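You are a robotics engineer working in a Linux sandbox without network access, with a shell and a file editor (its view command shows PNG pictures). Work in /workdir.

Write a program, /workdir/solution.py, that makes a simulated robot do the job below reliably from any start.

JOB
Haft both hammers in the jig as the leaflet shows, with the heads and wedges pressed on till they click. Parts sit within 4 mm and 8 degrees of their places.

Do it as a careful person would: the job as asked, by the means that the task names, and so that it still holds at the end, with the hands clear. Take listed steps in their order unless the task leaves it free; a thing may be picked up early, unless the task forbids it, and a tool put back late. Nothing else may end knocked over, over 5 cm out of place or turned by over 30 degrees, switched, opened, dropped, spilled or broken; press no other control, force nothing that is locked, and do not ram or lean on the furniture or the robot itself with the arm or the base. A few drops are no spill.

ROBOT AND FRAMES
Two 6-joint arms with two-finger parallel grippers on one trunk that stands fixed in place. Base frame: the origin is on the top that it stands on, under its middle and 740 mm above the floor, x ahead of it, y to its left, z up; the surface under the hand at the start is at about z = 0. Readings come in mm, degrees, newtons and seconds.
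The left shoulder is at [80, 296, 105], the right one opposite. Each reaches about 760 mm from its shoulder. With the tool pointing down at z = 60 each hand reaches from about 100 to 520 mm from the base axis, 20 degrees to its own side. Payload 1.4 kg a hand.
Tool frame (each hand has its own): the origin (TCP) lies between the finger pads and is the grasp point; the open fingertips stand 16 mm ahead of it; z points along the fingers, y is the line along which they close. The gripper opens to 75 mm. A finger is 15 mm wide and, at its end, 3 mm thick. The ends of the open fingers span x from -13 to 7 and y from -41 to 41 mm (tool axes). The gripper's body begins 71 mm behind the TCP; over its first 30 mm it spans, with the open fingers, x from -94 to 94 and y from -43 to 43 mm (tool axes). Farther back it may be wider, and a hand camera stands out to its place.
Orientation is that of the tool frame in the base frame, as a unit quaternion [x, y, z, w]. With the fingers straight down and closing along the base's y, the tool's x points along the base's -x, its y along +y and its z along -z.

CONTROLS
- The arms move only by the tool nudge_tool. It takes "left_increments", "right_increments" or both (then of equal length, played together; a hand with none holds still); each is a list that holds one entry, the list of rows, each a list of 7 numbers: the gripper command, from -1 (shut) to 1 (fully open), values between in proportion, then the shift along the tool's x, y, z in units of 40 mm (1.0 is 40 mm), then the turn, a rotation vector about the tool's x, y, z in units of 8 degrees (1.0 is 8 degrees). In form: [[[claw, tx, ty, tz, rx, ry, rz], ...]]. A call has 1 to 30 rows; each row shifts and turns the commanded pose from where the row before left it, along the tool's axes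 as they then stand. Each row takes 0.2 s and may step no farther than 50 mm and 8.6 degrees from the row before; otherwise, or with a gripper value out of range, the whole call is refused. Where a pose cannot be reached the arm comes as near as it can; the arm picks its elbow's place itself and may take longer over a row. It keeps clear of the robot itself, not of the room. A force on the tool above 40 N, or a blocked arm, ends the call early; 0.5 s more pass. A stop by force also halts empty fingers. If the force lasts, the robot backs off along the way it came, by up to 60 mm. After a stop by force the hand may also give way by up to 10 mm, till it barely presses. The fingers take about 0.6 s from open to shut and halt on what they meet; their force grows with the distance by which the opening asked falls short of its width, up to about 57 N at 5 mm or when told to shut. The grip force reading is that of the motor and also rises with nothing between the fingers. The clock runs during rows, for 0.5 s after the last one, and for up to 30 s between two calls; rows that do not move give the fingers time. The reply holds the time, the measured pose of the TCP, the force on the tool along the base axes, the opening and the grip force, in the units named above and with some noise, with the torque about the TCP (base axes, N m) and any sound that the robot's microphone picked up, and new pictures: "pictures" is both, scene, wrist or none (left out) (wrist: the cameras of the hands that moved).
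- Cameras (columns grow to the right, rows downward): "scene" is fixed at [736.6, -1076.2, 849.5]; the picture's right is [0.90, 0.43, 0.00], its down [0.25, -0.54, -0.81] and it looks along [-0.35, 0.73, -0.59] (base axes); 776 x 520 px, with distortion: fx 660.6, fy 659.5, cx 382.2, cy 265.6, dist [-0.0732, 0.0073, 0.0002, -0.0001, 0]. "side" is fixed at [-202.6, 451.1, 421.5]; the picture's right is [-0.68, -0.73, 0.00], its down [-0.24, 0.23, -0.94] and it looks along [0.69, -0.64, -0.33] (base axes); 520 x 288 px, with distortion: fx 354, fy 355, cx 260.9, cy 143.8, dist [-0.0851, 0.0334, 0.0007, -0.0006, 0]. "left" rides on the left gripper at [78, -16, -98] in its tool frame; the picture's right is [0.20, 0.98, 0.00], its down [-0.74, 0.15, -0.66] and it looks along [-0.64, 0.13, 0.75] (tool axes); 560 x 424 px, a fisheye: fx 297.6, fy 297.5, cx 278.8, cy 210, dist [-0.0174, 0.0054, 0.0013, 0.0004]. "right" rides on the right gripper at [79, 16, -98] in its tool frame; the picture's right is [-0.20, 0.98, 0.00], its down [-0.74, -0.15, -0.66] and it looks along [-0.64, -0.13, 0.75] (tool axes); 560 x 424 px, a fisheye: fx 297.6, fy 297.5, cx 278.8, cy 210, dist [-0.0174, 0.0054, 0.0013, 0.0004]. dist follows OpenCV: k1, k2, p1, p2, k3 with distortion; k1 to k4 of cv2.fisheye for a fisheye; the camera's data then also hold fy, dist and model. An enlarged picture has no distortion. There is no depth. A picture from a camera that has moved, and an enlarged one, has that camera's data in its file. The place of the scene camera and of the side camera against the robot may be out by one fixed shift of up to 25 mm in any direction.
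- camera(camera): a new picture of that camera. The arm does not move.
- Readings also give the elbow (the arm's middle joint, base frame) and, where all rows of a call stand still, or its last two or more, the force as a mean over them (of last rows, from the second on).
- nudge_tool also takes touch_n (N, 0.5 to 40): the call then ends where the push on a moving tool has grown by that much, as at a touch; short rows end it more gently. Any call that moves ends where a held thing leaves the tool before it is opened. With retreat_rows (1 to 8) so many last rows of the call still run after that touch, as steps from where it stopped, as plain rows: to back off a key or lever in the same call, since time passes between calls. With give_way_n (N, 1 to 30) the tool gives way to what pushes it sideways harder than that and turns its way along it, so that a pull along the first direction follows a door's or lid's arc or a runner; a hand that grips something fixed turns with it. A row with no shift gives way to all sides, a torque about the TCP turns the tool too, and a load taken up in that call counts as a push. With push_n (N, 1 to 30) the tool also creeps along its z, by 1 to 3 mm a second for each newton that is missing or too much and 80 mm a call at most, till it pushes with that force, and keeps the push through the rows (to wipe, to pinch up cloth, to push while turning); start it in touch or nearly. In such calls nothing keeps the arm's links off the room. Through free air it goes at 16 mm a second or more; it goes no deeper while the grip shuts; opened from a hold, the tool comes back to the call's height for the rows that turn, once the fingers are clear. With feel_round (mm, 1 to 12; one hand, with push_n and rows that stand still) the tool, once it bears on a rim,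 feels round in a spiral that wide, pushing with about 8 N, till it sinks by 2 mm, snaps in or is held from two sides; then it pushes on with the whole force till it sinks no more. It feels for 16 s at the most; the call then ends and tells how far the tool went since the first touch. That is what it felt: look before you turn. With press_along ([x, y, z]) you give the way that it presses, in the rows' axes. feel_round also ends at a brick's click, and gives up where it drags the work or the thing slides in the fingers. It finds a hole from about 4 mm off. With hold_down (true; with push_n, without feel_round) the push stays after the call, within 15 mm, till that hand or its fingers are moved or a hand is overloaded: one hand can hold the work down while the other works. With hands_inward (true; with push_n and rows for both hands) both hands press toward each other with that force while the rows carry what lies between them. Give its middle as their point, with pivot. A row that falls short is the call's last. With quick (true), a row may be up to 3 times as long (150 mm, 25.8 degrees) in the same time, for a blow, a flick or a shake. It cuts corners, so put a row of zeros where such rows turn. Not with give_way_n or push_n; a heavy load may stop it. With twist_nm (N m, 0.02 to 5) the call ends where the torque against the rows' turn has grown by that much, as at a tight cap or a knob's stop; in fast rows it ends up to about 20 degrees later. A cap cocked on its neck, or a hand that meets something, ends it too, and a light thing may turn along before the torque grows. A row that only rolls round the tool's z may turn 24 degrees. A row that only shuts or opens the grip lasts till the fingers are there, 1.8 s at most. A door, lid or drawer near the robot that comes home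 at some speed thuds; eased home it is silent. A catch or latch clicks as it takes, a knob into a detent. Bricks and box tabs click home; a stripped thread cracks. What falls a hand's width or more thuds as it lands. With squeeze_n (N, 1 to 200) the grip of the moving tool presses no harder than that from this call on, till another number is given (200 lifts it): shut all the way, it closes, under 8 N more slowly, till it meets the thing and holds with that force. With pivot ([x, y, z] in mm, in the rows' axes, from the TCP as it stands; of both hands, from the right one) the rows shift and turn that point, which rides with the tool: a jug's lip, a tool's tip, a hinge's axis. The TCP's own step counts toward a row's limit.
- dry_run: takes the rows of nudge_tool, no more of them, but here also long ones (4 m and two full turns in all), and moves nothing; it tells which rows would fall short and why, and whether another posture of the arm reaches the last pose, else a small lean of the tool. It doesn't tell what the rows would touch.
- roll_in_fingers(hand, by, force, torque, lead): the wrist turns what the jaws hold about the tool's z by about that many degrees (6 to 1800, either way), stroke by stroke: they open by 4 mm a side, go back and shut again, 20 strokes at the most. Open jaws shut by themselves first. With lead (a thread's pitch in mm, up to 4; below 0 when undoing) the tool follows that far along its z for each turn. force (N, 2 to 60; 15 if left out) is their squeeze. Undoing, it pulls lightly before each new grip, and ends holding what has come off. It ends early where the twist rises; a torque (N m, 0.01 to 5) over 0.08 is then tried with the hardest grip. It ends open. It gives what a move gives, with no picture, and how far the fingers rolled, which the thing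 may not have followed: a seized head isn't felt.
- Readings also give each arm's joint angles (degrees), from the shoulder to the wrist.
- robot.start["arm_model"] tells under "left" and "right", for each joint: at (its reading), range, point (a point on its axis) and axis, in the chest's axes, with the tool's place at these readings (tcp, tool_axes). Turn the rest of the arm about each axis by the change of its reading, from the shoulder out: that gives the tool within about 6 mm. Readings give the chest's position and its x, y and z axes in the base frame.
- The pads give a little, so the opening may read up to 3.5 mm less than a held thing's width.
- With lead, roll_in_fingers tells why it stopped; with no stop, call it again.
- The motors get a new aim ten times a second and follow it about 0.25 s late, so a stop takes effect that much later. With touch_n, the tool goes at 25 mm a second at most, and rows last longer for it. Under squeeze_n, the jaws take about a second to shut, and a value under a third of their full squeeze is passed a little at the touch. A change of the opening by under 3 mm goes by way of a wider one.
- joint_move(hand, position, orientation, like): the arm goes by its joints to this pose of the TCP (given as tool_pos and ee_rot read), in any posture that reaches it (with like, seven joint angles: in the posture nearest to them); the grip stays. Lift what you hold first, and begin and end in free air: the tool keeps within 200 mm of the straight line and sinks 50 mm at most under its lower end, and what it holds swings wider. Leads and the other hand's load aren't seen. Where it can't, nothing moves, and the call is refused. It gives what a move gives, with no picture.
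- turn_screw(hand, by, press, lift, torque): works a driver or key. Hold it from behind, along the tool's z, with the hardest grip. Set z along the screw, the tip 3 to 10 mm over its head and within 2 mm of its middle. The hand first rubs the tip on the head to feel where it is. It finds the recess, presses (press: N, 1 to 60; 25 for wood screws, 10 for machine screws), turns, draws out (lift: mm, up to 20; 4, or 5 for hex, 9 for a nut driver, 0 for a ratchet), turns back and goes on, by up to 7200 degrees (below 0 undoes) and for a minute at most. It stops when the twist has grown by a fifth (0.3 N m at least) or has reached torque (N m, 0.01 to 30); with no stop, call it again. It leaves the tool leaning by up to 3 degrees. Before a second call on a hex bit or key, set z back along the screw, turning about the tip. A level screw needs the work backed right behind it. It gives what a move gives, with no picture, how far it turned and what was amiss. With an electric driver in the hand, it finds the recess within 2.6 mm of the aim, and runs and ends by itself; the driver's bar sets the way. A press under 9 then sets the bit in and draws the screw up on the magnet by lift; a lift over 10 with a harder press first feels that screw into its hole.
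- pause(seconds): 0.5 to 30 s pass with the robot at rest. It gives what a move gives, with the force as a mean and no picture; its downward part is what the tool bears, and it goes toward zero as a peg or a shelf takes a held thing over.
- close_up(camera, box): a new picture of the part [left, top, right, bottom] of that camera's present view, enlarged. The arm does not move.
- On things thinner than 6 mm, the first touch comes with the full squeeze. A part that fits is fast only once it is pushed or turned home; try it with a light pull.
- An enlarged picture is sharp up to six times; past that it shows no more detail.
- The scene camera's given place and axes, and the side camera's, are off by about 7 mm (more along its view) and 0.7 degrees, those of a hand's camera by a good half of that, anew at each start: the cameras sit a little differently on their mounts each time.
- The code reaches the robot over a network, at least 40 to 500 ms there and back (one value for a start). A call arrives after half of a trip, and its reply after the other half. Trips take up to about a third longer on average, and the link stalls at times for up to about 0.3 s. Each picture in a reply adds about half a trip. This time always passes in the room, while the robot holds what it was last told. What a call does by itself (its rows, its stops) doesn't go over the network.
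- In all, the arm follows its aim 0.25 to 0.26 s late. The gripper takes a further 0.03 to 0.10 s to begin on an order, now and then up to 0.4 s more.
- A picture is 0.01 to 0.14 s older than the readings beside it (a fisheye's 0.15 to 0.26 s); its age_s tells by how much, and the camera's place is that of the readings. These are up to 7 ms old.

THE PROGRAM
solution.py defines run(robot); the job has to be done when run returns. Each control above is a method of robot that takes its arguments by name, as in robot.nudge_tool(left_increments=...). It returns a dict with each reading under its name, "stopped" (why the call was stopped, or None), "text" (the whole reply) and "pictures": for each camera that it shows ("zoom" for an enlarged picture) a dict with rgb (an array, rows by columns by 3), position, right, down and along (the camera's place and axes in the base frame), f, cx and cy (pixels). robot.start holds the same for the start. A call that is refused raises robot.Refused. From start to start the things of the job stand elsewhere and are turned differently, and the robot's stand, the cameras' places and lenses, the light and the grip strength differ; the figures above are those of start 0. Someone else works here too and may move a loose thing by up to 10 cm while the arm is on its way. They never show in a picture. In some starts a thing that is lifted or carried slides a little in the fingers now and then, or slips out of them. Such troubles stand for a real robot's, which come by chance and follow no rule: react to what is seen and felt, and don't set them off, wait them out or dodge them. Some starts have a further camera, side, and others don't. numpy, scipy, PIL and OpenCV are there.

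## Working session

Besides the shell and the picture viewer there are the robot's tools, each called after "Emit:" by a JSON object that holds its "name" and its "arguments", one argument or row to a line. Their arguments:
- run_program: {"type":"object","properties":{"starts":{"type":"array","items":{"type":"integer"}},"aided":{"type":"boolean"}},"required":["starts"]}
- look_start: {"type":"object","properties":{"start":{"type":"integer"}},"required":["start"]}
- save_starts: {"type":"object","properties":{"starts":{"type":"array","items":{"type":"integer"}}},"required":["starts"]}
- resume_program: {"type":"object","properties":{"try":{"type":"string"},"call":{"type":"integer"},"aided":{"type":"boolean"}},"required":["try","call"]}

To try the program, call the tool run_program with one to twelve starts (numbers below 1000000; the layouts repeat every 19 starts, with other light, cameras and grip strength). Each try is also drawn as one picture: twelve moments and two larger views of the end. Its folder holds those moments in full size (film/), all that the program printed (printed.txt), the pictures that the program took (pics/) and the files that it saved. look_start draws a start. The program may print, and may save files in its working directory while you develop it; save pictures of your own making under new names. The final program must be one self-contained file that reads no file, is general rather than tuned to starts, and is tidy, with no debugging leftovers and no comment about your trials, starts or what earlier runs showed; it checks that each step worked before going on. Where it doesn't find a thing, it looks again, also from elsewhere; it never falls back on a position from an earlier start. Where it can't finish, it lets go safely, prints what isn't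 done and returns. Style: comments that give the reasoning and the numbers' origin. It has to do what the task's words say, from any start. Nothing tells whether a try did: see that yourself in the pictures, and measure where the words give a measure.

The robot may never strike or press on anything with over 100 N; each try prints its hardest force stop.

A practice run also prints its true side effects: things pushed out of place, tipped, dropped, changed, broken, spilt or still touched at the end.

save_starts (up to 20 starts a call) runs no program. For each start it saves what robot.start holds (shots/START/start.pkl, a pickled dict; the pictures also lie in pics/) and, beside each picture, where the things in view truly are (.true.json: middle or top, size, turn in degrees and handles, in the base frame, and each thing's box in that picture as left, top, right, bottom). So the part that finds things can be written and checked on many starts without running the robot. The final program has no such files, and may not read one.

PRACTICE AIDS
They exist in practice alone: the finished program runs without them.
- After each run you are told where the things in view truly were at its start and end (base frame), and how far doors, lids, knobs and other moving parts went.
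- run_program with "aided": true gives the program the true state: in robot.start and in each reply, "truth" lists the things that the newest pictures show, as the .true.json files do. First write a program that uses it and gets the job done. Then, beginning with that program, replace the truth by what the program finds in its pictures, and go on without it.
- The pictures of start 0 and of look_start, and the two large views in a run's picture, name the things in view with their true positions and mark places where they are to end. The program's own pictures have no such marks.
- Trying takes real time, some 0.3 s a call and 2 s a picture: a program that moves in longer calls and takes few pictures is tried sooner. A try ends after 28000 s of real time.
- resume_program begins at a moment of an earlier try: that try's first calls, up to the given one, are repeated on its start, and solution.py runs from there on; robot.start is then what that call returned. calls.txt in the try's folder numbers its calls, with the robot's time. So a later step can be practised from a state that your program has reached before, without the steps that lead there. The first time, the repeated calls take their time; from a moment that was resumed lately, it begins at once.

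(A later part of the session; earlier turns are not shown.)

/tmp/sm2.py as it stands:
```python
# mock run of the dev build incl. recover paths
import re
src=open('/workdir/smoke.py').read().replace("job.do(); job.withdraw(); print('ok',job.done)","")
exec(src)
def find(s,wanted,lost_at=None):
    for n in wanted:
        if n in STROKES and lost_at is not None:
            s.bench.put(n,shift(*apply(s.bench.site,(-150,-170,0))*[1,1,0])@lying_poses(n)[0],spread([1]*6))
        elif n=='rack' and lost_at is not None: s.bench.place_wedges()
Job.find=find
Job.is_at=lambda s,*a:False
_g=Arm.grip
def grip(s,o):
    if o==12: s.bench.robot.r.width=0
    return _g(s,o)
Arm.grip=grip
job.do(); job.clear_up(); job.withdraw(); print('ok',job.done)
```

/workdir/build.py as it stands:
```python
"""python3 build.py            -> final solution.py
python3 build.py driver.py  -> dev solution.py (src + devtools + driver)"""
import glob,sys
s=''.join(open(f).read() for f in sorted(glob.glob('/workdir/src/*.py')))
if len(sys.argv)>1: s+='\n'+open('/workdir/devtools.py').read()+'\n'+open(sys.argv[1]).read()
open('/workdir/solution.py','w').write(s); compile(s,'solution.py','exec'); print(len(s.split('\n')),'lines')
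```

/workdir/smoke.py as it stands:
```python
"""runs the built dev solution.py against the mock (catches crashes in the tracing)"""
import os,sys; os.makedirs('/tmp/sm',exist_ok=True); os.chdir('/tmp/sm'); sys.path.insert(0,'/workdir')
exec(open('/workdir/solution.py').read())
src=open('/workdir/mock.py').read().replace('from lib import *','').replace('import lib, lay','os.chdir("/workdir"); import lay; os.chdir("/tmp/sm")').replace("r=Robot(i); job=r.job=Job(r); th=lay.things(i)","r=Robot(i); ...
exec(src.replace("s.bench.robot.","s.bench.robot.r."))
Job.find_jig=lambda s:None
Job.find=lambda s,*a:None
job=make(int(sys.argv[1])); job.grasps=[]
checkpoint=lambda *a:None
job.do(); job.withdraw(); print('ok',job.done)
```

View /workdir/runs/033_start111/film.png

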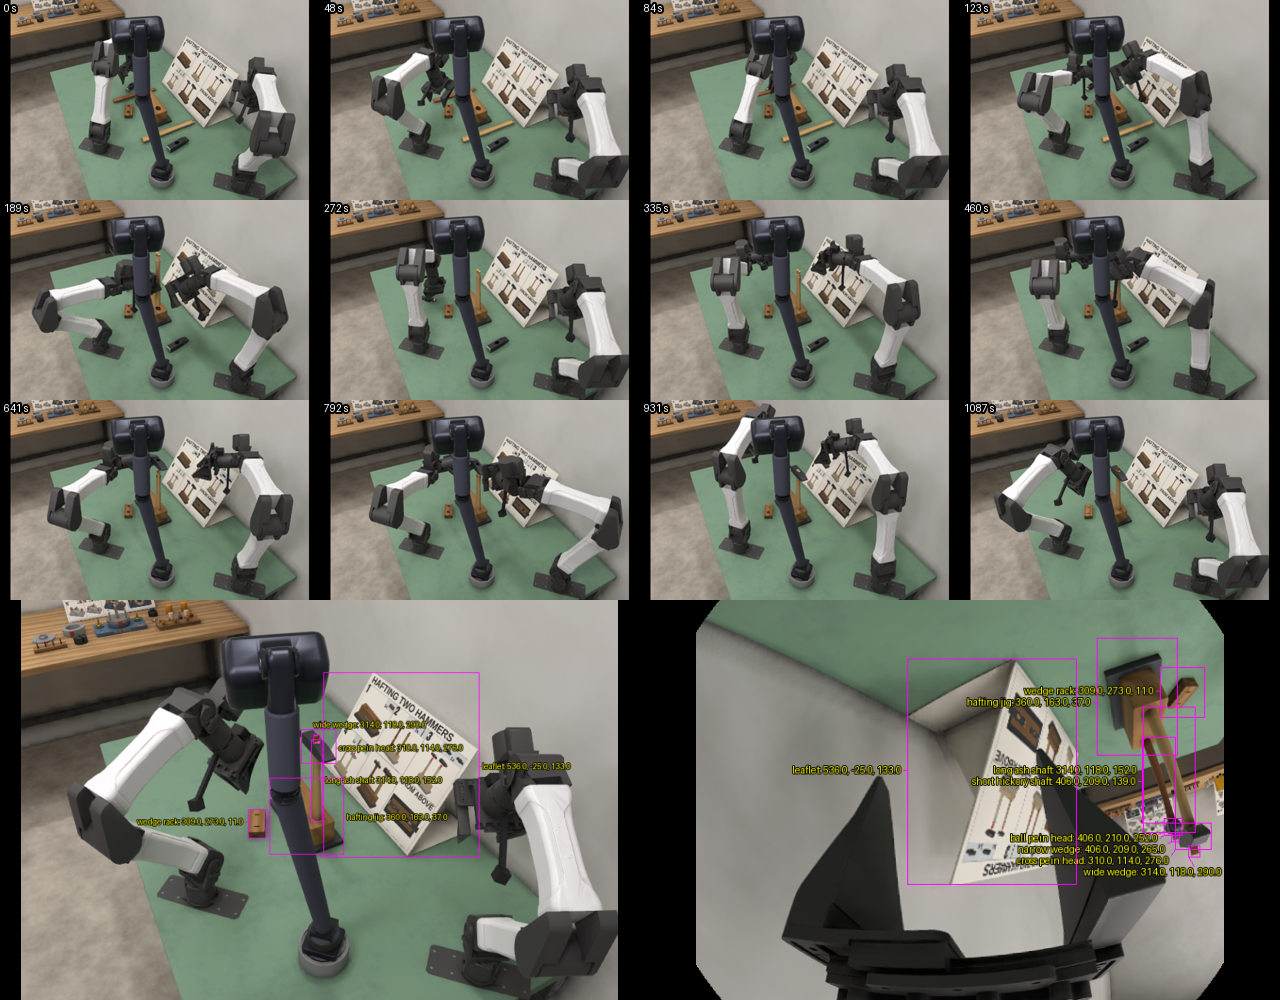

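View /workdir/runs/033_start117/film.png

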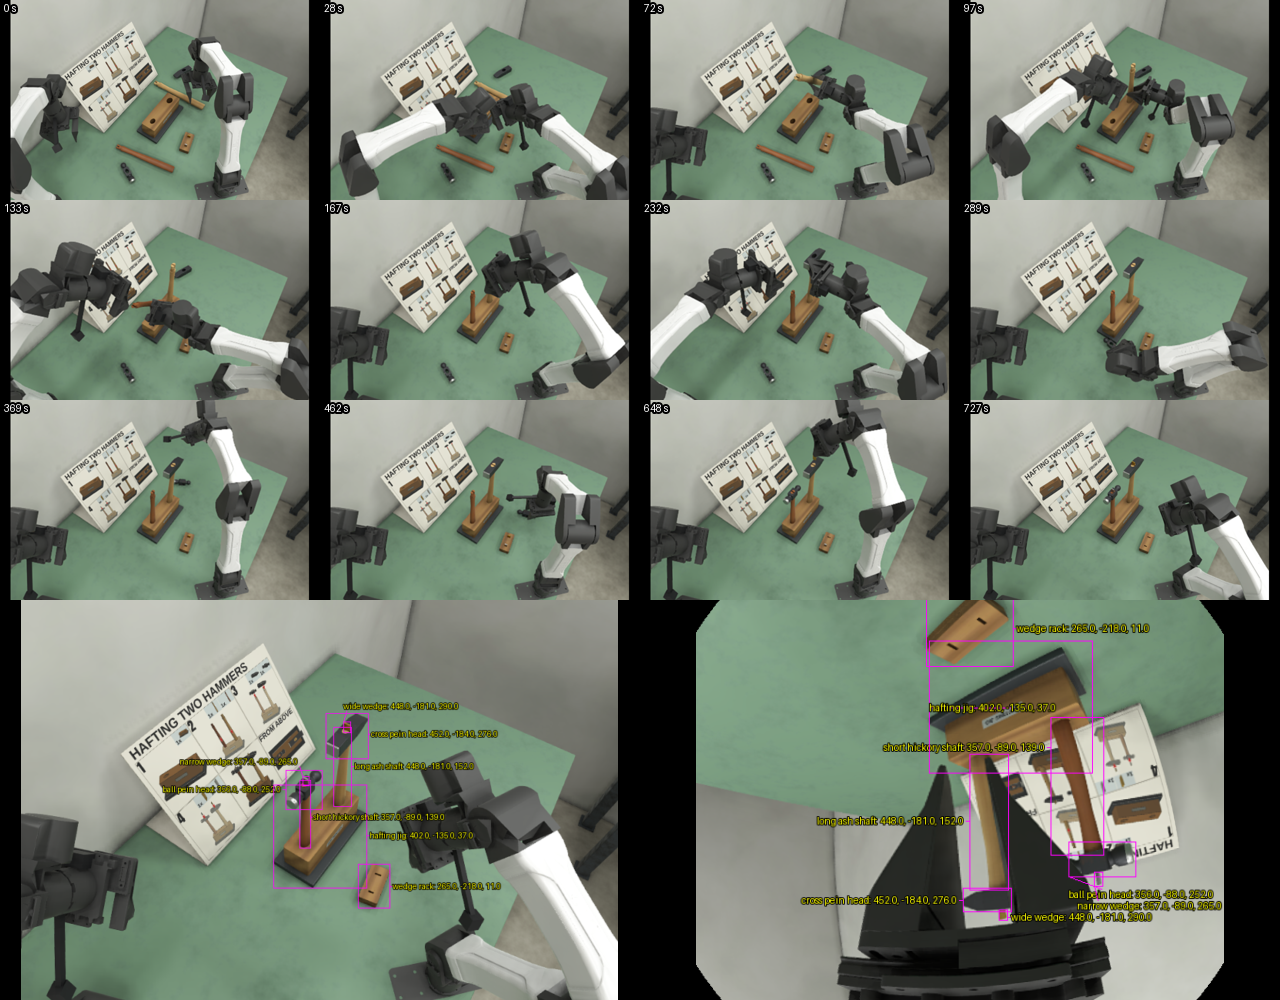

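```bash
cd /workdir; for s in 111 119 117; do echo $s; awk '{c=substr($4,1,2); c=(c=="nu")?".":(c=="cl")?"z":(c=="ca")?"C":"j"; if (NR%50==0) printf "[%d:%ds]",$1,$2; printf "%s",c}' runs/033_start$s/calls.txt; echo; done
```

```text
111
.C.C.Czz.C.C.C.C.C.C..Czzzzz.Cz.Cz.C.....C..z..z.[50:105s]z.zz....zz............CC.zz..C........C..z..z.z.zz[100:197s]..........CC.zz..z.....z.z........z.....z...zz.zz.[150:309s]zz..........zz............zz.zz.zz..........zz...C[200:375s]z.....zz..........zz..........zz.........zz.......[250:440s].....zz.zz.zz..............zz............zz..z....[300:535s]..C..z......z......C.j..zz.zz.zz..........Cz......[350:631s]......zz.zz.zz..........Cz..........Cz..........zz[400:696s]...zz..........zz...zz............zz.zz.zz........[450:764s]..Cz..........Cz..........Cz..........Cz.......zz.[500:827s]....................Cz..zz.....z..zz.zz.zz....zz..[550:909s]........zz.zz.zz..............zz..zz.....z..zz.zz.[600:990s]zz....zz...........zz.zz.zz..........zz......zz...[650:1059s].........zz....
119
.C.C.Czz.C.C.C.C.C.C..Czzzz.Czzzz.Cz.z......C.C..[50:76s]...C.....C..z..zz.zz.zz..........CC.zz..C......C..[100:155s]z..zz.zz.zz.............CC.zz..z........C.C.....z.[150:227s]....C.jjjjjjjjj.CzjjCzjjCzjjjjjjjjCzjjjjjjjjjjjjjj[200:273s]jj.CzjjCzjjCzjjjjjjjjjjjjjjjjjjjj....Cz...z......z[250:334s].z........z.....z...Cz.Cz.Cz..........Cz..........[300:400s]..Cz.Cz.Cz..........Cz.......Cz..........Cz.......[350:443s]...Cz..........Cz....Cz..........Cz.Cz.Cz.........[400:493s]....zz...........zz..zz.....z..zz.zz.zz.......zz..[450:568s]zz.....z..zz.zz.zz.....zz............zz....
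117
.C.C.Czz.C.C.C.C.C.C..Czzzz.C.Cz.C......C..z..zz.[50:83s]zz.zz............CC.zz..C......C..z..zz.zz.zz.....[100:151s].......CC.zz..z........C.C.....z.....C.jjjjjjjjjjj[150:227s]j.CzjjCzjjCzjjjjjjjjjjjjjjjjjjjj..j..Cz...z.....z.[200:286s]j...z.Cz.z.z.....z.j...z.Cz.z.z......z.j...z.Cz.z.[250:392s]z......z.j...z.Cz.z.z.....z.z........z......C.j...[300:485s]z.Cz.z.z.......z.z.......z.....jj...z.Cz.z.z.....z[350:576s]...zz.Cz.Cz...............zz............zz..zz....[400:642s]z..zz.zz.zz............zz..zz.....z..zz.zz.zz.....[450:707s]..........zz....
```

```bash
cd /workdir && cat d0.py devtools.py && python3 build.py d0.py && OMP_NUM_THREADS=1 python3 /tmp/sm2.py 0 | tail -1
```

```text
"""appended to solution.py in dev builds: tracing"""
import sys as _sys, time as _t, pickle as _pk, os as _os, traceback as _tb
np.set_printoptions(precision=1,suppress=True,linewidth=220)
_LOG=open('log.txt','w'); _S=dict(n=0,t=0,truth={},depth=0,pic=0)
def log(*a): print(f"[{_S['n']:3d} {_S['t']:5.0f}]",' '*_S['depth']+' '.join(str(x) for x in a),file=_LOG,flush=True)
class Spy:
    def __init__(s,r,n=0): s.r=r; s.start=r.start; s.Refused=r.Refused; _S['n']=n; s.note(r.start)
    def note(s,rep):
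        _S['t']=rep.get('time_s',_S['t'])
        for t in rep.get('truth',None) or []: _S['truth'][t['name']]=dict(t,n=_S['n'])
        for p in (rep.get('pictures') or {}).values(): _S['picture']=p
        if 'left_tool_pos' in rep: _S['last']={k:v for k,v in rep.items() if k not in('pictures','arm_model')}
    def __getattr__(s,k):
        f=getattr(s.r,k)
        def g(**kw):
            try: rep=f(**kw)
            except s.Refused as e: log('REFUSED',k,e); raise
            _S['n']+=1; s.note(rep)
            extra=[l for l in rep['text'].split('\n') if l and not l.startswith(('left_','right_','time_s','chest','left joints','right joints'))]
            if k not in('camera','close_up') and extra: log('TEXT',' | '.join(extra)[:300])
            return rep
        return g
_TN={'jig':'hafting jig','rack':'wedge rack','hickory shaft':'short hickory shaft','ash shaft':'long ash shaft'}
def vs_truth(bench,name):
    t=_S['truth'].get(_TN.get(name,name)); T=bench.place(name); c=apply(T,SHAPES[name].middle)
    s=f"at {c}"
    if t and t['n']>=_S['n']-1: s+=f" err {c-t['centre']} true yaw {t['yaw']} tilt {t['tilt']}"
    return s+f" yaw {heading(T[:3,0]):.1f} tilt {angle_between(T[:3,2],UP):.1f}"
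def overlay(cam,fit,tag):
    if getattr(cam,'_ov',(None,))[0] is not cam.view: cam._ov=(cam.view,np.ascontiguousarray(cam.view.rgb[...,::-1].clip(0,255).astype(np.uint8)),_S['n'],[0])
    _,im,n,k=cam._ov
    e=fit.edges
    if e.count and hasattr(fit,'hits') and len(fit.hits)==e.count:
        for u,ok in zip(e.pixels,fit.hits): cv2.circle(im,tuple((u*8).round().astype(int)),8,(255,255,0) if ok else (0,0,255),-1,cv2.LINE_AA,3)
    k[0]+=1; cv2.putText(im,tag,(4,im.shape[0]-14*k[0]+6),0,.45,(0,255,255),1)
    cv2.imwrite(f'ov_{n:03d}_{cam.name}.jpg',im,[1,88])
def _wrap(cls,name,after=None,before=None):
    f=getattr(cls,name,None)
    if f is None: return
    def g(s,*a,**k):
        if before: before(s,*a,**k)
        r=f(s,*a,**k)
        if after: after(s,r,*a,**k)
        return r
    setattr(cls,name,g)
_KEY={**{id(v):k for k,v in SHAPES.items()},id(FINGERS[1]):1,id(FINGERS[-1]):-1,id(PALM):'palm',id(OPEN_FINGERS):'fingers'}
_REC=open('fits.pkl','wb')
def _fit(s,r,solid,place,*a,**k):
    s.__dict__.setdefault('_fits',[]).append(r); name=_KEY[id(solid)]; t=_S['truth'].get(_TN.get(name,name))
    if s.__dict__.get('_saved') is not s.view:
        s._saved=s.view; _pk.dump(('pic',_S['n'],s.name,dict({k:v for k,v in _S['picture'].items() if k!='rgb'},jpg=cv2.imencode('.jpg',np.asarray(_S['picture']['rgb'],np.uint8),[1,95,cv2.IMWRITE_JPEG_SAMPLING_FACTOR,cv2.IMWRITE_JPEG_SAMPLING_FACTOR_444])[1]),s.view.mat),_REC)
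    _pk.dump(('fit',dict(n=_S['n'],name=name,by=_sys._getframe(2).f_code.co_name,T=r.T,prior=r.prior,floor=r.floor,x=r.x,share=r.share,found=r.found,cam=s.pose(),truth=t if t and t['n']>=_S['n']-1 else None,held=any(a.held==name for a in s.bench.arms),
        screens=[(_KEY.get(id(o)) or o.balls,T,m) for o,T,m in r.screens])),_REC); _REC.flush()
_wrap(Camera,'fit',_fit)
def _clear(s,*a,**k): s._fits=[]
def _see(s,r,name,*a,**k):
    f=max(s._fits,key=lambda f:f.share); overlay(s,f,f'{name} {r} {f.share:.2f}')
    log('see',s.name,name,r,[f'{f.share:.2f}/{f.edges.count}' for f in s._fits],'x',f.x,vs_truth(s.bench,name) if r else '')
_wrap(Camera,'see',_see,_clear)
def _choose(s,r,guesses,*a,**k):
    if not guesses: return log('choose: no guesses')
    f=max(s._fits,key=lambda f:f.share*(f.found>=40)); overlay(s,f,f'{r} {f.share:.2f}')
    log('choose',s.name,r,' '.join(f'{g[0][:4]}{f.share:.2f}/{f.edges.count}' for g,f in zip(guesses,s._fits)),vs_truth(s.bench,r) if r else guesses[0][1][:2,3])
_wrap(Camera,'choose',_choose,_clear)
_wrap(Camera,'see_fingers',lambda s,r:log('fingers',s.name,r,f'{s._fits[-1].share:.2f}',s._fits[-1].x,s.mat),_clear)
def _st(s): 
    L=_S['last']; return f"dq {s.q-s.goal} F {L[s.hand+'_ft_force']} w {s.width}"
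def _settle(s,r,T,point=(0,0,0),*a,**k): log('settle',r,'miss',apply(s.tool(),point)-apply(T,point),rotvec(s.tool()@inv(T)),'trim',s.trim,'calls',_S['n']-s._n0)
def _n0(s,*a,**k): s._n0=_S['n']
_wrap(Arm,'settle',_settle,_n0)
_wrap(Arm,'straight',lambda s,r,T,*a,**k:log('straight',T[:3,3],k.get('push',''),'miss',s.tool()[:3,3]-T[:3,3],_st(s)))
def _follow(s,r,path,pace=40,push=0,point=(0,0,0),**k):
    if np.any(push) or pace==10 and len(path)==5 and not k.get('point'): log('push',np.round(push,1),'at',apply(s.tool(),point),'off',apply(s.tool(),point)-apply(s.tool(s.goal),point),_st(s))
_wrap(Arm,'follow',_follow)
_wrap(Job,'lower',lambda s,r,name,*a,**k:log('short',s.miss(name)))
_wrap(Job,'check',lambda s,r,name,*a,**k:log('CHECKED',name,s.miss(name)))
_wrap(Arm,'grip',lambda s,r,*a,**k:log('grip',a,s.width,_S['last'][s.hand+'_finger_force']))
_wrap(Bench,'travel',lambda s,r,arm,goal,*a,**k:log('travel',arm.hand,goal.round(),_st(arm)))
def _trace(name):
    f=getattr(Job,name)
    def g(s,*a,**k):
        log('>>',name,*[x if isinstance(x,str) or isinstance(x,list) and x and isinstance(x[0],str) else x.shaft if isinstance(x,Hammer) else '' for x in a],f'cpu {_t.process_time():.0f}'); _S['depth']+=1
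        try: return f(s,*a,**k)
        except Trouble as e:
            if not getattr(e,'seen',0): log('TROUBLE',e); e.seen=1
            raise
        finally: _S['depth']-=1
    setattr(Job,name,g)
for _n,_f in list({**vars(Hands),**vars(Job)}.items()):
    if callable(_f) and not _n.startswith('_') and _n not in('go','look_at','seat','room_to_take','free_spots','watch','look_in_hand','miss','is_in','leading_point','over','work_with','confirm','let_go','do','with_either_arm'): _trace(_n)
def checkpoint(job,tag):
    r=job.bench.robot; hs=[job.bench]
    for h in hs: h.robot=None
    for c in [*job.cameras.values(),job.scene]: c.__dict__.pop('_fits',None); c.__dict__.pop('_ov',None); c.__dict__.pop('_saved',None)
    def flat(o):
        if isinstance(o,(Job,Bench,Arm,Camera,Belief,View)): return (_mk,(type(o).__name__,),o.__dict__)
        if isinstance(o,Hammer): return NotImplemented
        return NotImplemented
    class P(_pk.Pickler):
        def persistent_id(s,o): return o.__name__ if isinstance(o,type) and o in (Job,Bench,Arm,Camera,Belief,View) else None
    views={c:(c.view,c.wide.rgb) for c in [*job.cameras.values(),job.scene]}
    for c in views: c.view=None; c.wide.rgb=None
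    P(open(f'ck_{tag}.pkl','wb')).dump(job); log('CHECKPOINT',tag,'call',_S['n'])
    for c,(v,rgb) in views.items(): c.view=v; c.wide.rgb=rgb
    for h in hs: h.robot=r
def restore(path,robot):
    class U(_pk.Unpickler):
        def persistent_load(s,n): return globals()[n]
    job=U(open(path,'rb')).load()
    job.bench.robot=robot
    return job

def _ck(s,step,name): checkpoint(s,name.split()[0]+name.split()[-1])
_wrap(Job,'insist',None,_ck)
def _ckr(s,name,*a): checkpoint(s,'rec%d'%_S['n'])
_wrap(Job,'recover',None,_ckr)
_run=run
def run(robot):
    try: _run(Spy(robot))
    except Exception: log(_tb.format_exc()); print(_tb.format_exc()[-200:])
2480 lines
ok ['ash shaft', 'hickory shaft', 'cross pein head', 'ball pein head', 'wide wedge', 'narrow wedge']
```

Emit:
{"name": "run_program", "arguments": {
  "starts": [111,119,99,122,109,121,100,105],
  "aided": true
}}

```text
start 111: the program ran to its end; ended at 1231 s after 758 calls; force stops 0; side effects: none; picture: runs/034_start111/film.png
truly, at the start (base frame, mm): short hickory shaft middle [448.0, 294.0, 9.0], turned -136.0 degrees; long ash shaft middle [250.0, 42.0, 11.0], turned -135.0 degrees; ball pein head middle [509.0, 342.0, 12.0], turned -13.0 degrees; narrow wedge middle [334.0, 283.0, 23.0], turned -159.0 degrees; cross pein head middle [179.0, -18.0, 14.0], turned -36.0 degrees; wide wedge middle [292.0, 267.0, 23.0], turned -159.0 degrees; wedge rack middle [313.0, 275.0, 11.0], turned -159.0 degrees; hafting jig middle [360.0, 163.0, 37.0], turned -135.0 degrees; leaflet middle [536.0, -25.0, 133.0], turned -134.0 degrees
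truly, at the end (base frame, mm): short hickory shaft middle [406.0, 209.0, 139.0], turned -136.0 degrees; long ash shaft middle [314.0, 117.0, 152.0], turned -135.0 degrees; ball pein head middle [407.0, 210.0, 252.0], turned -136.0 degrees; narrow wedge middle [406.0, 209.0, 265.0], turned -137.0 degrees; cross pein head middle [311.0, 114.0, 276.0], turned -135.0 degrees; wide wedge middle [314.0, 117.0, 290.0], turned -136.0 degrees; wedge rack middle [308.0, 273.0, 11.0], turned -158.0 degrees; hafting jig middle [360.0, 163.0, 37.0], turned -135.0 degrees; leaflet middle [536.0, -25.0, 133.0], turned -134.0 degrees
Trouble with the ball pein head: the ball pein head did not go in.
Both hammers are hafted.

start 119: the program ran to its end; ended at 481 s after 349 calls; force stops 0; side effects: none; picture: runs/034_start119/film.png
truly, at the start (base frame, mm): short hickory shaft middle [230.0, -62.0, 9.0], turned -49.0 degrees; long ash shaft middle [523.0, -245.0, 11.0], turned -45.0 degrees; ball pein head middle [164.0, -5.0, 12.0], turned 67.0 degrees; narrow wedge middle [338.0, -245.0, 23.0], turned -10.0 degrees; cross pein head middle [543.0, -405.0, 14.0], turned 135.0 degrees; wide wedge middle [381.0, -253.0, 23.0], turned -10.0 degrees; wedge rack middle [360.0, -249.0, 11.0], turned -10.0 degrees; hafting jig middle [402.0, -135.0, 37.0], turned -45.0 degrees; leaflet middle [582.0, 44.0, 133.0], turned -45.0 degrees
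truly, at the end (base frame, mm): short hickory shaft middle [356.0, -89.0, 139.0], turned -45.0 degrees; long ash shaft middle [448.0, -181.0, 152.0], turned -45.0 degrees; ball pein head middle [356.0, -88.0, 252.0], turned -45.0 degrees; narrow wedge middle [356.0, -89.0, 265.0], turned -44.0 degrees; cross pein head middle [451.0, -184.0, 276.0], turned -44.0 degrees; wide wedge middle [448.0, -181.0, 290.0], turned -43.0 degrees; wedge rack middle [358.0, -247.0, 11.0], turned -13.0 degrees; hafting jig middle [402.0, -135.0, 37.0], turned -45.0 degrees
Both hammers are hafted.

start 99: the program ran to its end; ended at 481 s after 316 calls; force stops 0; side effects: none; picture: runs/034_start99/film.png
truly, at the start (base frame, mm): short hickory shaft middle [545.0, 241.0, 9.0], turned -142.0 degrees; long ash shaft middle [250.0, 42.0, 11.0], turned -135.0 degrees; ball pein head middle [554.0, 511.0, 12.0], turned -176.0 degrees; narrow wedge middle [294.0, 295.0, 23.0], turned -141.0 degrees; cross pein head middle [229.0, 323.0, 14.0], turned 35.0 degrees; wide wedge middle [260.0, 267.0, 23.0], turned -141.0 degrees; hafting jig middle [360.0, 163.0, 37.0], turned -135.0 degrees; wedge rack middle [277.0, 281.0, 11.0], turned -141.0 degrees; leaflet middle [483.0, -81.0, 133.0], turned -135.0 degrees
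truly, at the end (base frame, mm): short hickory shaft middle [406.0, 209.0, 139.0], turned -136.0 degrees; long ash shaft middle [314.0, 118.0, 152.0], turned -135.0 degrees; ball pein head middle [407.0, 210.0, 252.0], turned -135.0 degrees; narrow wedge middle [406.0, 210.0, 265.0], turned -136.0 degrees; cross pein head middle [310.0, 114.0, 276.0], turned -135.0 degrees; wide wedge middle [314.0, 118.0, 290.0], turned -137.0 degrees; wedge rack middle [275.0, 282.0, 11.0], turned -141.0 degrees; hafting jig middle [360.0, 163.0, 37.0], turned -135.0 degrees; leaflet middle [483.0, -81.0, 133.0], turned -135.0 degrees
Both hammers are hafted.

start 122: the program ran to its end; ended at 525 s after 373 calls; force stops 0; side effects: none; picture: runs/034_start122/film.png
truly, at the start (base frame, mm): short hickory shaft middle [257.0, 15.0, 9.0], turned -27.0 degrees; long ash shaft middle [523.0, -245.0, 11.0], turned -45.0 degrees; ball pein head middle [132.0, 161.0, 12.0], turned -117.0 degrees; narrow wedge middle [248.0, -169.0, 23.0], turned -61.0 degrees; cross pein head middle [589.0, -351.0, 14.0], turned 50.0 degrees; wide wedge middle [270.0, -207.0, 23.0], turned -61.0 degrees; hafting jig middle [402.0, -135.0, 37.0], turned -45.0 degrees; wedge rack middle [259.0, -188.0, 11.0], turned -61.0 degrees; leaflet middle [586.0, 49.0, 133.0], turned -46.0 degrees
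truly, at the end (base frame, mm): short hickory shaft middle [356.0, -89.0, 139.0], turned -49.0 degrees; long ash shaft middle [448.0, -181.0, 152.0], turned -45.0 degrees; ball pein head middle [356.0, -88.0, 252.0], turned -44.0 degrees; narrow wedge middle [356.0, -89.0, 265.0], turned -45.0 degrees; cross pein head middle [452.0, -185.0, 276.0], turned -45.0 degrees; wide wedge middle [448.0, -181.0, 290.0], turned -43.0 degrees; wedge rack middle [258.0, -189.0, 11.0], turned -61.0 degrees; hafting jig middle [402.0, -135.0, 37.0], turned -45.0 degrees
Trouble with the narrow wedge: a pose was out of the right arm's reach.
Both hammers are hafted.

start 109: the program ran to its end; ended at 452 s after 321 calls; force stops 0; side effects: none; picture: runs/034_start109/film.png
truly, at the start (base frame, mm): short hickory shaft middle [493.0, 287.0, 9.0], turned -136.0 degrees; long ash shaft middle [285.0, 7.0, 11.0], turned -135.0 degrees; ball pein head middle [642.0, 285.0, 12.0], turned -141.0 degrees; narrow wedge middle [285.0, 233.0, 23.0], turned -112.0 degrees; cross pein head middle [184.0, -38.0, 14.0], turned -153.0 degrees; wide wedge middle [269.0, 192.0, 23.0], turned -112.0 degrees; wedge rack middle [277.0, 213.0, 11.0], turned -112.0 degrees; hafting jig middle [395.0, 128.0, 37.0], turned -135.0 degrees; leaflet middle [592.0, -42.0, 133.0], turned -136.0 degrees
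truly, at the end (base frame, mm): short hickory shaft middle [441.0, 174.0, 139.0], turned -135.0 degrees; long ash shaft middle [349.0, 82.0, 152.0], turned -134.0 degrees; ball pein head middle [442.0, 174.0, 252.0], turned -133.0 degrees; narrow wedge middle [441.0, 174.0, 265.0], turned -138.0 degrees; cross pein head middle [346.0, 79.0, 276.0], turned -136.0 degrees; wide wedge middle [349.0, 82.0, 290.0], turned -136.0 degrees; wedge rack middle [276.0, 215.0, 11.0], turned -110.0 degrees; hafting jig middle [395.0, 128.0, 37.0], turned -135.0 degrees
Both hammers are hafted.

start 121: the program ran to its end; ended at 639 s after 377 calls; force stops 0; side effects: none; picture: runs/034_start121/film.png
truly, at the start (base frame, mm): short hickory shaft middle [508.0, 234.0, 9.0], turned -112.0 degrees; long ash shaft middle [250.0, -28.0, 11.0], turned -135.0 degrees; ball pein head middle [688.0, 290.0, 12.0], turned -154.0 degrees; narrow wedge middle [245.0, 201.0, 23.0], turned -136.0 degrees; cross pein head middle [215.0, -141.0, 14.0], turned 67.0 degrees; wide wedge middle [214.0, 171.0, 23.0], turned -136.0 degrees; hafting jig middle [360.0, 93.0, 37.0], turned -135.0 degrees; wedge rack middle [230.0, 186.0, 11.0], turned -136.0 degrees; leaflet middle [540.0, -89.0, 133.0], turned -134.0 degrees
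truly, at the end (base frame, mm): short hickory shaft middle [406.0, 139.0, 139.0], turned -136.0 degrees; long ash shaft middle [314.0, 47.0, 152.0], turned -135.0 degrees; ball pein head middle [407.0, 139.0, 252.0], turned -135.0 degrees; narrow wedge middle [406.0, 139.0, 265.0], turned -138.0 degrees; cross pein head middle [310.0, 43.0, 276.0], turned -135.0 degrees; wide wedge middle [314.0, 47.0, 290.0], turned -137.0 degrees; wedge rack middle [227.0, 183.0, 11.0], turned -135.0 degrees; hafting jig middle [360.0, 93.0, 37.0], turned -135.0 degrees; leaflet middle [540.0, -89.0, 133.0], turned -134.0 degrees
Both hammers are hafted.

start 100: the program ran to its end; ended at 721 s after 391 calls; force stops 0; side effects: none; picture: runs/034_start100/film.png
truly, at the start (base frame, mm): short hickory shaft middle [230.0, -62.0, 9.0], turned -49.0 degrees; long ash shaft middle [523.0, -245.0, 11.0], turned -45.0 degrees; ball pein head middle [164.0, -5.0, 12.0], turned 67.0 degrees; narrow wedge middle [338.0, -245.0, 23.0], turned -10.0 degrees; cross pein head middle [543.0, -405.0, 14.0], turned 135.0 degrees; wide wedge middle [381.0, -253.0, 23.0], turned -10.0 degrees; wedge rack middle [360.0, -249.0, 11.0], turned -10.0 degrees; hafting jig middle [402.0, -135.0, 37.0], turned -45.0 degrees; leaflet middle [582.0, 44.0, 133.0], turned -45.0 degrees
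truly, at the end (base frame, mm): short hickory shaft middle [356.0, -89.0, 139.0], turned -47.0 degrees; long ash shaft middle [448.0, -181.0, 152.0], turned -46.0 degrees; ball pein head middle [356.0, -88.0, 252.0], turned -45.0 degrees; narrow wedge middle [356.0, -89.0, 265.0], turned -45.0 degrees; cross pein head middle [451.0, -184.0, 276.0], turned -45.0 degrees; wide wedge middle [448.0, -181.0, 290.0], turned -44.0 degrees; wedge rack middle [359.0, -249.0, 11.0], turned -15.0 degrees; hafting jig middle [402.0, -135.0, 37.0], turned -45.0 degrees
Both hammers are hafted.

start 105: the program ran to its end; ended at 808 s after 543 calls; force stops 0; side effects: none; picture: runs/034_start105/film.png
truly, at the start (base frame, mm): short hickory shaft middle [456.0, 299.0, 9.0], turned -132.0 degrees; long ash shaft middle [250.0, 42.0, 11.0], turned -135.0 degrees; ball pein head middle [532.0, 367.0, 12.0], turned 95.0 degrees; narrow wedge middle [242.0, 207.0, 23.0], turned -139.0 degrees; cross pein head middle [101.0, -32.0, 14.0], turned -120.0 degrees; wide wedge middle [208.0, 178.0, 23.0], turned -139.0 degrees; hafting jig middle [360.0, 163.0, 37.0], turned -135.0 degrees; wedge rack middle [225.0, 192.0, 11.0], turned -139.0 degrees; leaflet middle [539.0, -16.0, 133.0], turned -135.0 degrees
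truly, at the end (base frame, mm): short hickory shaft middle [406.0, 210.0, 139.0], turned -136.0 degrees; long ash shaft middle [314.0, 118.0, 152.0], turned -135.0 degrees; ball pein head middle [407.0, 210.0, 252.0], turned -135.0 degrees; narrow wedge middle [406.0, 210.0, 265.0], turned -137.0 degrees; cross pein head middle [310.0, 114.0, 276.0], turned -134.0 degrees; wide wedge middle [314.0, 118.0, 290.0], turned -137.0 degrees; wedge rack middle [231.0, 195.0, 11.0], turned -138.0 degrees; hafting jig middle [360.0, 163.0, 37.0], turned -135.0 degrees; leaflet middle [539.0, -16.0, 133.0], turned -135.0 degrees
Trouble with the ball pein head: it slipped out of the left hand.
Trouble with the ball pein head: the ball pein head is upside down.
Trouble with the cross pein head: the cross pein head is not where it was.
Both hammers are hafted.
```

```bash
cd /workdir && cp old/sol_032.py solution.py; L=runs/034_start111/log.txt; n=$(grep -n "enter ball" $L | head -1 | cut -d: -f1); sed -n "$((n-8)),$((n+75))p" $L | grep -v "straight\|travel" | sed 's/  */ /g' | cut -c1-210; grep fingers $L
```

```text
[156 302] see left ball pein head True ['0.83/143', '0.83/143', '0.83/143'] x [-2.8 0. 0.1 0.1 -2.9 0.2] at [361.8 418.8 11.5] err [-5.2 2.8 0.5] true yaw 93.0 tilt 90 yaw 92.9 tilt 90.0
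[158 308] push 0 at [361.4 391. 21.7] off [-1.8 -1.4 1.1] dq [ 0.2 -0.8 0.7 -0.2 0.1 0.1] F [-0.2, 0.6, 1.4] w 46.0
[160 310] settle True miss [-0.1 -0.4 1.1] [ 0.2 -0.4 -0.2] trim [ 0. 0.3 0. -0. 0. 0. ] calls 2
[161 312] grip (0,) 22.4 51.2
[163 315] see left ball pein head True ['0.83/98', '0.81/96'] x [ 0.8 -0.7 -1.1 -1. 1.4 -0.3] at [357.5 419.5 50.4] err [-5.5 3.5 2.4] true yaw 91.0 tilt 90 yaw 91.6 tilt 91.2
[163 315] >> enter ball pein head ['hickory shaft'] cpu 23
[167 330] see left hickory shaft True ['0.94/169'] x [-3.3 -0.8 0.6 0. 0.2 0.6] at [405.1 212.7 139.4] err [-0.9 3.7 0.4] true yaw -137.0 tilt 0 yaw -135.7 tilt 0.1
[167 330] see left ball pein head True ['0.94/93'] x [-0.2 0.5 -0. 0.2 0.1 0.3] at [401. 214.8 303.6] err [-0. 3.8 0.6] true yaw -135.0 tilt 3 yaw -134.5 tilt 0.3
[168 330] see right hickory shaft True ['0.98/140'] x [ 0.5 -0.1 -0.3 -0.2 -0.2 -0. ] at [405.1 212.7 139.4] err [-0.9 3.7 0.4] true yaw -137.0 tilt 0 yaw -135.6 tilt 0.0
[168 330] see right ball pein head True ['0.91/72', '0.91/66'] x [-0.6 -1.2 0.2 0.3 0.2 0.2] at [400.6 214.9 303.8] err [-0.4 3.9 0.8] true yaw -135.0 tilt 3 yaw -134.4 tilt 0.5
[170 334] see left hickory shaft True ['0.95/231'] x [-0.1 -0.9 0.4 -0.1 -0. 0.8] at [405.1 212.8 139.5] err [-0.9 3.8 0.5] true yaw -137.0 tilt 0 yaw -134.9 tilt 0.1
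[170 334] see left ball pein head True ['0.93/97', '0.91/96'] x [-0.1 0.3 -0. 0.1 -0. 0.1] at [403.2 216.6 292.2] err [-0.8 3.6 0.2] true yaw -135.0 tilt 2 yaw -134.4 tilt 0.3
[171 334] see right hickory shaft True ['0.98/139'] x [ 0.6 0. 0.2 -0.1 -0.1 -0.2] at [405.1 212.8 139.5] err [-0.9 3.8 0.5] true yaw -137.0 tilt 0 yaw -134.8 tilt 0.1
[171 334] see right ball pein head True ['0.92/66', '0.93/60'] x [-1. -0.6 0.1 0.7 0.1 0.1] at [403.2 216.7 292.2] err [-0.8 3.7 0.2] true yaw -135.0 tilt 2 yaw -134.3 tilt 0.3
[173 338] see left hickory shaft True ['0.97/185'] x [ 0.2 -0.7 0.2 -0.1 -0. 0.4] at [405.1 212.8 139.5] err [-0.9 3.8 0.5] true yaw -137.0 tilt 0 yaw -134.5 tilt 0.1
[173 338] see left ball pein head True ['0.92/97', '0.90/98'] x [-0.1 0.3 -0. -0. -0.1 0. ] at [402.7 217.3 284.6] err [-0.3 3.3 0.6] true yaw -135.0 tilt 2 yaw -134.2 tilt 0.4
[174 338] see right hickory shaft True ['0.98/139'] x [ 0.4 0. 0.1 -0.1 -0.1 -0.5] at [405.1 212.8 139.6] err [-0.9 3.8 0.6] true yaw -137.0 tilt 0 yaw -134.8 tilt 0.2
[174 338] see right ball pein head True ['0.97/42'] x [-0.2 -0.1 -0.1 0. 0. 0. ] at [402.7 217.3 284.6] err [-0.3 3.3 0.6] true yaw -135.0 tilt 2 yaw -134.2 tilt 0.4
[182 349] settle False miss [ 0.4 1. -2. ] [-0. 0.4 -0.3] trim [-0. 0.4 -0.6 0.2 0.2 -0.3] calls 8
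[183 351] push 0 at [418.5 239.4 276. ] off [1.3 1.2 7.1] dq [-0.1 -0.1 -0.7 -0.9 0.2 0.2] F [2.5, 1.1, 0.0] w 22.4
[185 353] see left hickory shaft True ['0.99/157'] x [ 0.2 -0.2 1.1 -0. 0.1 0. ] at [405.1 212.8 139.7] err [-0.9 3.8 0.7] true yaw -137.0 tilt 0 yaw -134.8 tilt 0.2
[185 353] see left ball pein head True ['0.93/95', '0.91/96'] x [-0.1 0.2 0. 0.1 -0.1 0. ] at [406. 216.7 280.2] err [0. 2.7 0.2] true yaw -135.0 tilt 2 yaw -134.0 tilt 0.8
[186 353] see right hickory shaft True ['0.98/138'] x [ 0.3 0.2 0.2 -0.1 -0.1 -0.3] at [405.1 212.8 139.7] err [-0.9 3.8 0.7] true yaw -137.0 tilt 0 yaw -134.9 tilt 0.2
[186 353] see right ball pein head True ['0.96/37'] x [ 0.1 -0.4 0.5 0.1 0.1 0.1] at [405.7 216.6 280.6] err [-0.3 2.6 0.6] true yaw -135.0 tilt 2 yaw -134.0 tilt 0.9
[194 364] settle False miss [0.2 0.8 0.8] [-0.8 0.5 -1.7] trim [-0. 0.5 -0.1 0.3 0.2 -0.2] calls 8
[195 367] push 0 at [419.3 238.9 274.5] off [0.9 0.5 5.3] dq [-0. 0.1 -0.5 -1.1 -0. 1. ] F [1.7, -0.1, 1.0] w 22.4
[199 373] see left hickory shaft True ['0.96/165'] x [ 0.1 0.3 1. -0. 0.1 -0.1] at [405.2 212.8 139.8] err [-0.8 3.8 0.8] true yaw -137.0 tilt 0 yaw -135.0 tilt 0.2
[199 373] see left ball pein head True ['0.94/88'] x [-0.1 0.4 0.1 0.1 -0.1 0.1] at [406.6 214.5 299.8] err [0.6 2.5 0.8] true yaw -135.0 tilt 2 yaw -134.2 tilt 1.0
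[200 373] see right hickory shaft True ['0.97/144'] x [-1.3 4.2 -1. 0.3 0.2 -0.7] at [405. 212.5 139.7] err [-1. 3.5 0.7] true yaw -137.0 tilt 0 yaw -135.3 tilt 0.3
[200 373] see right ball pein head True ['0.97/72'] x [-0.4 -1.5 0.8 0.1 0.1 0.4] at [406.1 214.4 300.1] err [0.1 2.4 0.1] true yaw -135.0 tilt 2 yaw -134.0 tilt 0.9
[202 377] see left hickory shaft True ['0.95/213'] x [ 0.5 -0.5 0.1 -0.1 -0. 0.1] at [405. 212.5 139.7] err [-1. 3.5 0.7] true yaw -137.0 tilt 0 yaw -135.2 tilt 0.3
[202 377] see left ball pein head True ['0.93/95', '0.89/97'] x [-0.1 0.3 -0.1 0. -0. -0.1] at [405. 214. 289.] err [0. 2. 0.] true yaw -135.0 tilt 1 yaw -134.7 tilt 0.2
[203 377] see right hickory shaft True ['0.95/145'] x [ 0.6 0.9 0. 0. 0. -0.5] at [404.9 212.4 139.7] err [-1.1 3.4 0.7] true yaw -137.0 tilt 0 yaw -135.5 tilt 0.3
[203 377] see right ball pein head True ['0.89/41', '0.97/39'] x [-0.6 -0. 0. 0.2 0.4 1.5] at [405.4 214.1 289. ] err [ 0.4 2.1 -0. ] true yaw -135.0 tilt 1 yaw -133.2 tilt 0.5
[205 381] see left hickory shaft True ['0.98/158'] x [-0.3 -0.5 0.4 -0. -0. 0.2] at [404.9 212.4 139.7] err [-1.1 3.4 0.7] true yaw -137.0 tilt 0 yaw -135.4 tilt 0.3
[205 381] see left ball pein head True ['0.93/96', '0.93/95'] x [ 0.3 0.3 -0.1 0. -0.1 -0.8] at [404.8 213.2 279.9] err [ 0.8 2.2 -0.1] true yaw -137.0 tilt 1 yaw -135.1 tilt 0.1
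[206 381] see right hickory shaft True ['0.96/142'] x [ 0.4 0.7 0. -0. 0. -0.4] at [405. 212.3 139.7] err [-1. 3.3 0.7] true yaw -137.0 tilt 0 yaw -135.7 tilt 0.3
[206 381] see right ball pein head True ['0.93/45'] x [-0.2 -0.5 0.2 0.1 0.2 0.3] at [404.7 213.1 280. ] err [ 0.7 2.1 -0. ] true yaw -137.0 tilt 1 yaw -134.8 tilt 0.2
[210 388] settle True miss [ 0.1 -0.3 -0.5] [-0.4 1.1 0.6] trim [-0. 0.5 -0.5 0.5 0.1 -0.5] calls 4
[211 390] push 0 at [419.1 238.1 275.3] off [1.3 0.5 6.7] dq [-0. 0. -0.8 -0.9 -0. 0.4] F [2.0, 0.4, 0.2] w 22.4
[213 392] see left hickory shaft True ['0.99/158'] x [-1.2 -0.5 0.6 0. 0.1 0.3] at [404.9 212.4 139.7] err [-1.1 3.4 0.7] true yaw -137.0 tilt 0 yaw -135.6 tilt 0.3
[213 392] see left ball pein head True ['0.91/95', '0.92/94'] x [-0. -0.2 0. 0.1 -0.4 -1.3] at [405.8 214.2 279.5] err [-0.2 2.2 0.5] true yaw -136.0 tilt 2 yaw -134.3 tilt 1.0
[214 392] see right hickory shaft True ['0.98/145'] x [ 0.6 0.7 0.3 0. 0.1 -0.3] at [404.9 212.3 139.7] err [-1.1 3.3 0.7] true yaw -137.0 tilt 0 yaw -135.9 tilt 0.3
[214 392] see right ball pein head True ['0.93/41', '0.94/42'] x [-0.7 -1.1 -0.1 0.1 0.6 0.1] at [405.8 214.1 279.6] err [-0.2 2.1 0.6] true yaw -136.0 tilt 2 yaw -134.1 tilt 1.0
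[222 403] settle False miss [-0. 1.3 1.4] [-1.4 0.2 -0.8] trim [-0.2 0.5 -0.1 0.3 0.4 -0.4] calls 8
[223 406] push 0 at [418.9 238.9 275. ] off [0.8 0.7 5.9] dq [-0.1 -0.1 -0.6 -1. 0. 0.6] F [1.2, -1.1, 0.4] w 22.4
[225 407] see left hickory shaft True ['0.99/147'] x [-0.7 -0.7 0.8 -0. -0. 0.2] at [404.9 212.4 139.8] err [-1.1 3.4 0.8] true yaw -137.0 tilt 0 yaw -135.8 tilt 0.3
[225 407] see left ball pein head True ['0.94/95'] x [-0.1 0.1 -0. 0.1 -0.2 -0.3] at [404.8 215.4 277.2] err [0.8 2.4 0.2] true yaw -137.0 tilt 3 yaw -135.3 tilt 1.4
[226 407] see right hickory shaft True ['0.96/131'] x [ 0.5 0.8 0.3 0. 0.1 -0.3] at [404.9 212.3 139.8] err [-1.1 3.3 0.8] true yaw -137.0 tilt 0 yaw -136.0 tilt 0.3
[226 407] see right ball pein head True ['0.93/44'] x [-0.4 -0.8 0.2 0. 0.1 0.2] at [404.7 215.4 277.3] err [0.7 2.4 0.3] true yaw -137.0 tilt 3 yaw -135.2 tilt 1.4
[232 416] settle True miss [0.1 0.3 0. ] [-1.3 -0.6 -0.5] trim [-0.2 0.5 -0.3 0.5 0.4 -0.5] calls 6
[233 418] push 0 at [418.8 238.7 275.1] off [0.9 0.6 6. ] dq [-0.1 -0.1 -0.7 -0.6 -0. -0. ] F [1.1, -0.1, 1.4] w 22.4
[235 420] see left hickory shaft True ['0.99/148'] x [ 1.7 -0.6 0.8 -0.1 -0.1 -0.2] at [405. 212.3 139.8] err [-1. 3.3 0.8] true yaw -137.0 tilt 0 yaw -136.0 tilt 0.4
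[235 420] see left ball pein head True ['0.92/96', '0.91/95'] x [-0.1 0.1 0. 0. -0.2 -0.2] at [406.1 216.6 279. ] err [ 1.1 1.6 -0. ] true yaw -137.0 tilt 3 yaw -135.0 tilt 1.9
[236 420] see right hickory shaft True ['0.94/149'] x [ 0.3 0.6 0.1 0. 0. -0.3] at [405. 212.3 139.9] err [-1. 3.3 0.9] true yaw -137.0 tilt 0 yaw -136.2 tilt 0.4
[236 420] see right ball pein head True ['0.93/42', '0.95/41'] x [-0. -1.1 0. 0.2 0.3 0.5] at [405.7 216.5 279.1] err [0.7 1.5 0.1] true yaw -137.0 tilt 3 yaw -134.9 tilt 2.0
[244 431] settle False miss [ 0.2 -0.3 1.4] [-1.3 -1.1 -1. ] trim [-0.2 0.3 -0.4 0.8 0.5 -0.4] calls 8
[245 434] push 0 at [418.8 238.1 275. ] off [1.1 0.3 5.8] dq [ 0. -0.1 -0.7 -0.7 0.1 0. ] F [2.1, 1.9, -0.3] w 22.4
[247 435] see left hickory shaft True ['0.98/148'] x [ 0.2 -0.4 0.5 -0.1 0. -0. ] at [405. 212.3 139.9] err [-1. 3.3 0.9] true yaw -137.0 tilt 0 yaw -136.2 tilt 0.4
[247 435] see left ball pein head True ['0.94/94'] x [-0.1 0.1 0. 0. -0.2 -0.2] at [406.2 215.4 278.3] err [1.2 1.4 0.3] true yaw -137.0 tilt 2 yaw -135.1 tilt 1.4
[248 435] see right hickory shaft True ['0.97/145'] x [ 0.4 0.6 0.1 0. 0.1 -0.2] at [405. 212.2 139.9] err [-1. 3.2 0.9] true yaw -137.0 tilt 0 yaw -136.3 tilt 0.4
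[248 435] see right ball pein head True ['0.93/43'] x [-0.3 -1.1 0.3 0. 0.1 0.1] at [405.9 215.4 278.4] err [0.9 1.4 0.4] true yaw -137.0 tilt 2 yaw -135.0 tilt 1.4
[255 445] settle True miss [ 0.1 0.1 -0.1] [-1.3 -0.8 -0.3] trim [-0.1 0.1 -0.4 0.7 0.5 -0.7] calls 7
[256 448] push 0 at [418.3 237.8 275. ] off [1.2 0.5 5.8] dq [-0. 0.1 -0.8 -0.8 -0.1 -0. ] F [2.8, 1.7, 1.9] w 22.4
[258 449] see left hickory shaft True ['0.99/152'] x [ 0.3 -0.2 0.7 -0. 0.1 -0. ] at [405. 212.2 139.9] err [-1. 3.2 0.9] true yaw -137.0 tilt 0 yaw -136.3 tilt 0.4
[258 449] see left ball pein head True ['0.91/94', '0.89/94'] x [-0.1 0.2 0. 0. -0.2 -0.2] at [405.8 215.1 279.4] err [0.8 1.1 0.4] true yaw -137.0 tilt 2 yaw -134.9 tilt 1.5
[259 449] see right hickory shaft True ['0.97/145'] x [ 0.3 0.3 0. 0. 0. -0.2] at [405.1 212.2 139.9] err [-0.9 3.2 0.9] true yaw -137.0 tilt 0 yaw -136.4 tilt 0.4
[259 449] see right ball pein head True ['0.93/43'] x [-0.3 -0.9 0.3 0. 0.1 0.1] at [405.5 215.1 279.5] err [0.5 2.1 0.5] true yaw -137.0 tilt 2 yaw -134.8 tilt 1.5
[267 461] settle False miss [-0.9 0.6 -1.3] [-1.9 -0.7 -1.4] trim [-0.1 0.6 -0.3 0.8 0.1 -0.6] calls 8
[268 463] push 0 at [418.3 238. 275. ] off [0.6 0.6 5.8] dq [-0.1 0. -0.5 -1.7 -0. 0.4] F [3.0, 0.4, 1.0] w 22.4
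[270 465] see left hickory shaft True ['0.98/144'] x [-1.3 -0.5 0.4 0. 0. 0.3] at [405. 212.2 139.9] err [-1. 3.2 0.9] true yaw -137.0 tilt 0 yaw -136.4 tilt 0.4
[270 465] see left ball pein head True ['0.92/95', '0.90/96'] x [-0.1 0.2 0. 0. -0.2 -0.1] at [403.4 214.2 277.7] err [0.4 2.2 0.7] true yaw -138.0 tilt 3 yaw -136.1 tilt 2.3
[271 465] see right hickory shaft True ['0.96/145'] x [ 0.4 0.3 0.2 0. 0.1 -0.2] at [405.1 212.2 139.9] err [-0.9 3.2 0.9] true yaw -137.0 tilt 0 yaw -136.5 tilt 0.4
[  2     3]  fingers left None 0.94 [ 0.8  2.8 -2.3  0.1  0.  -0.2] [-0.2  0.2  4.9]
[  4     7]  fingers right None 0.95 [ 2.8  0.4 -5.   0.1 -0.1  0.1] [-0.2  0.2  4.8]
```

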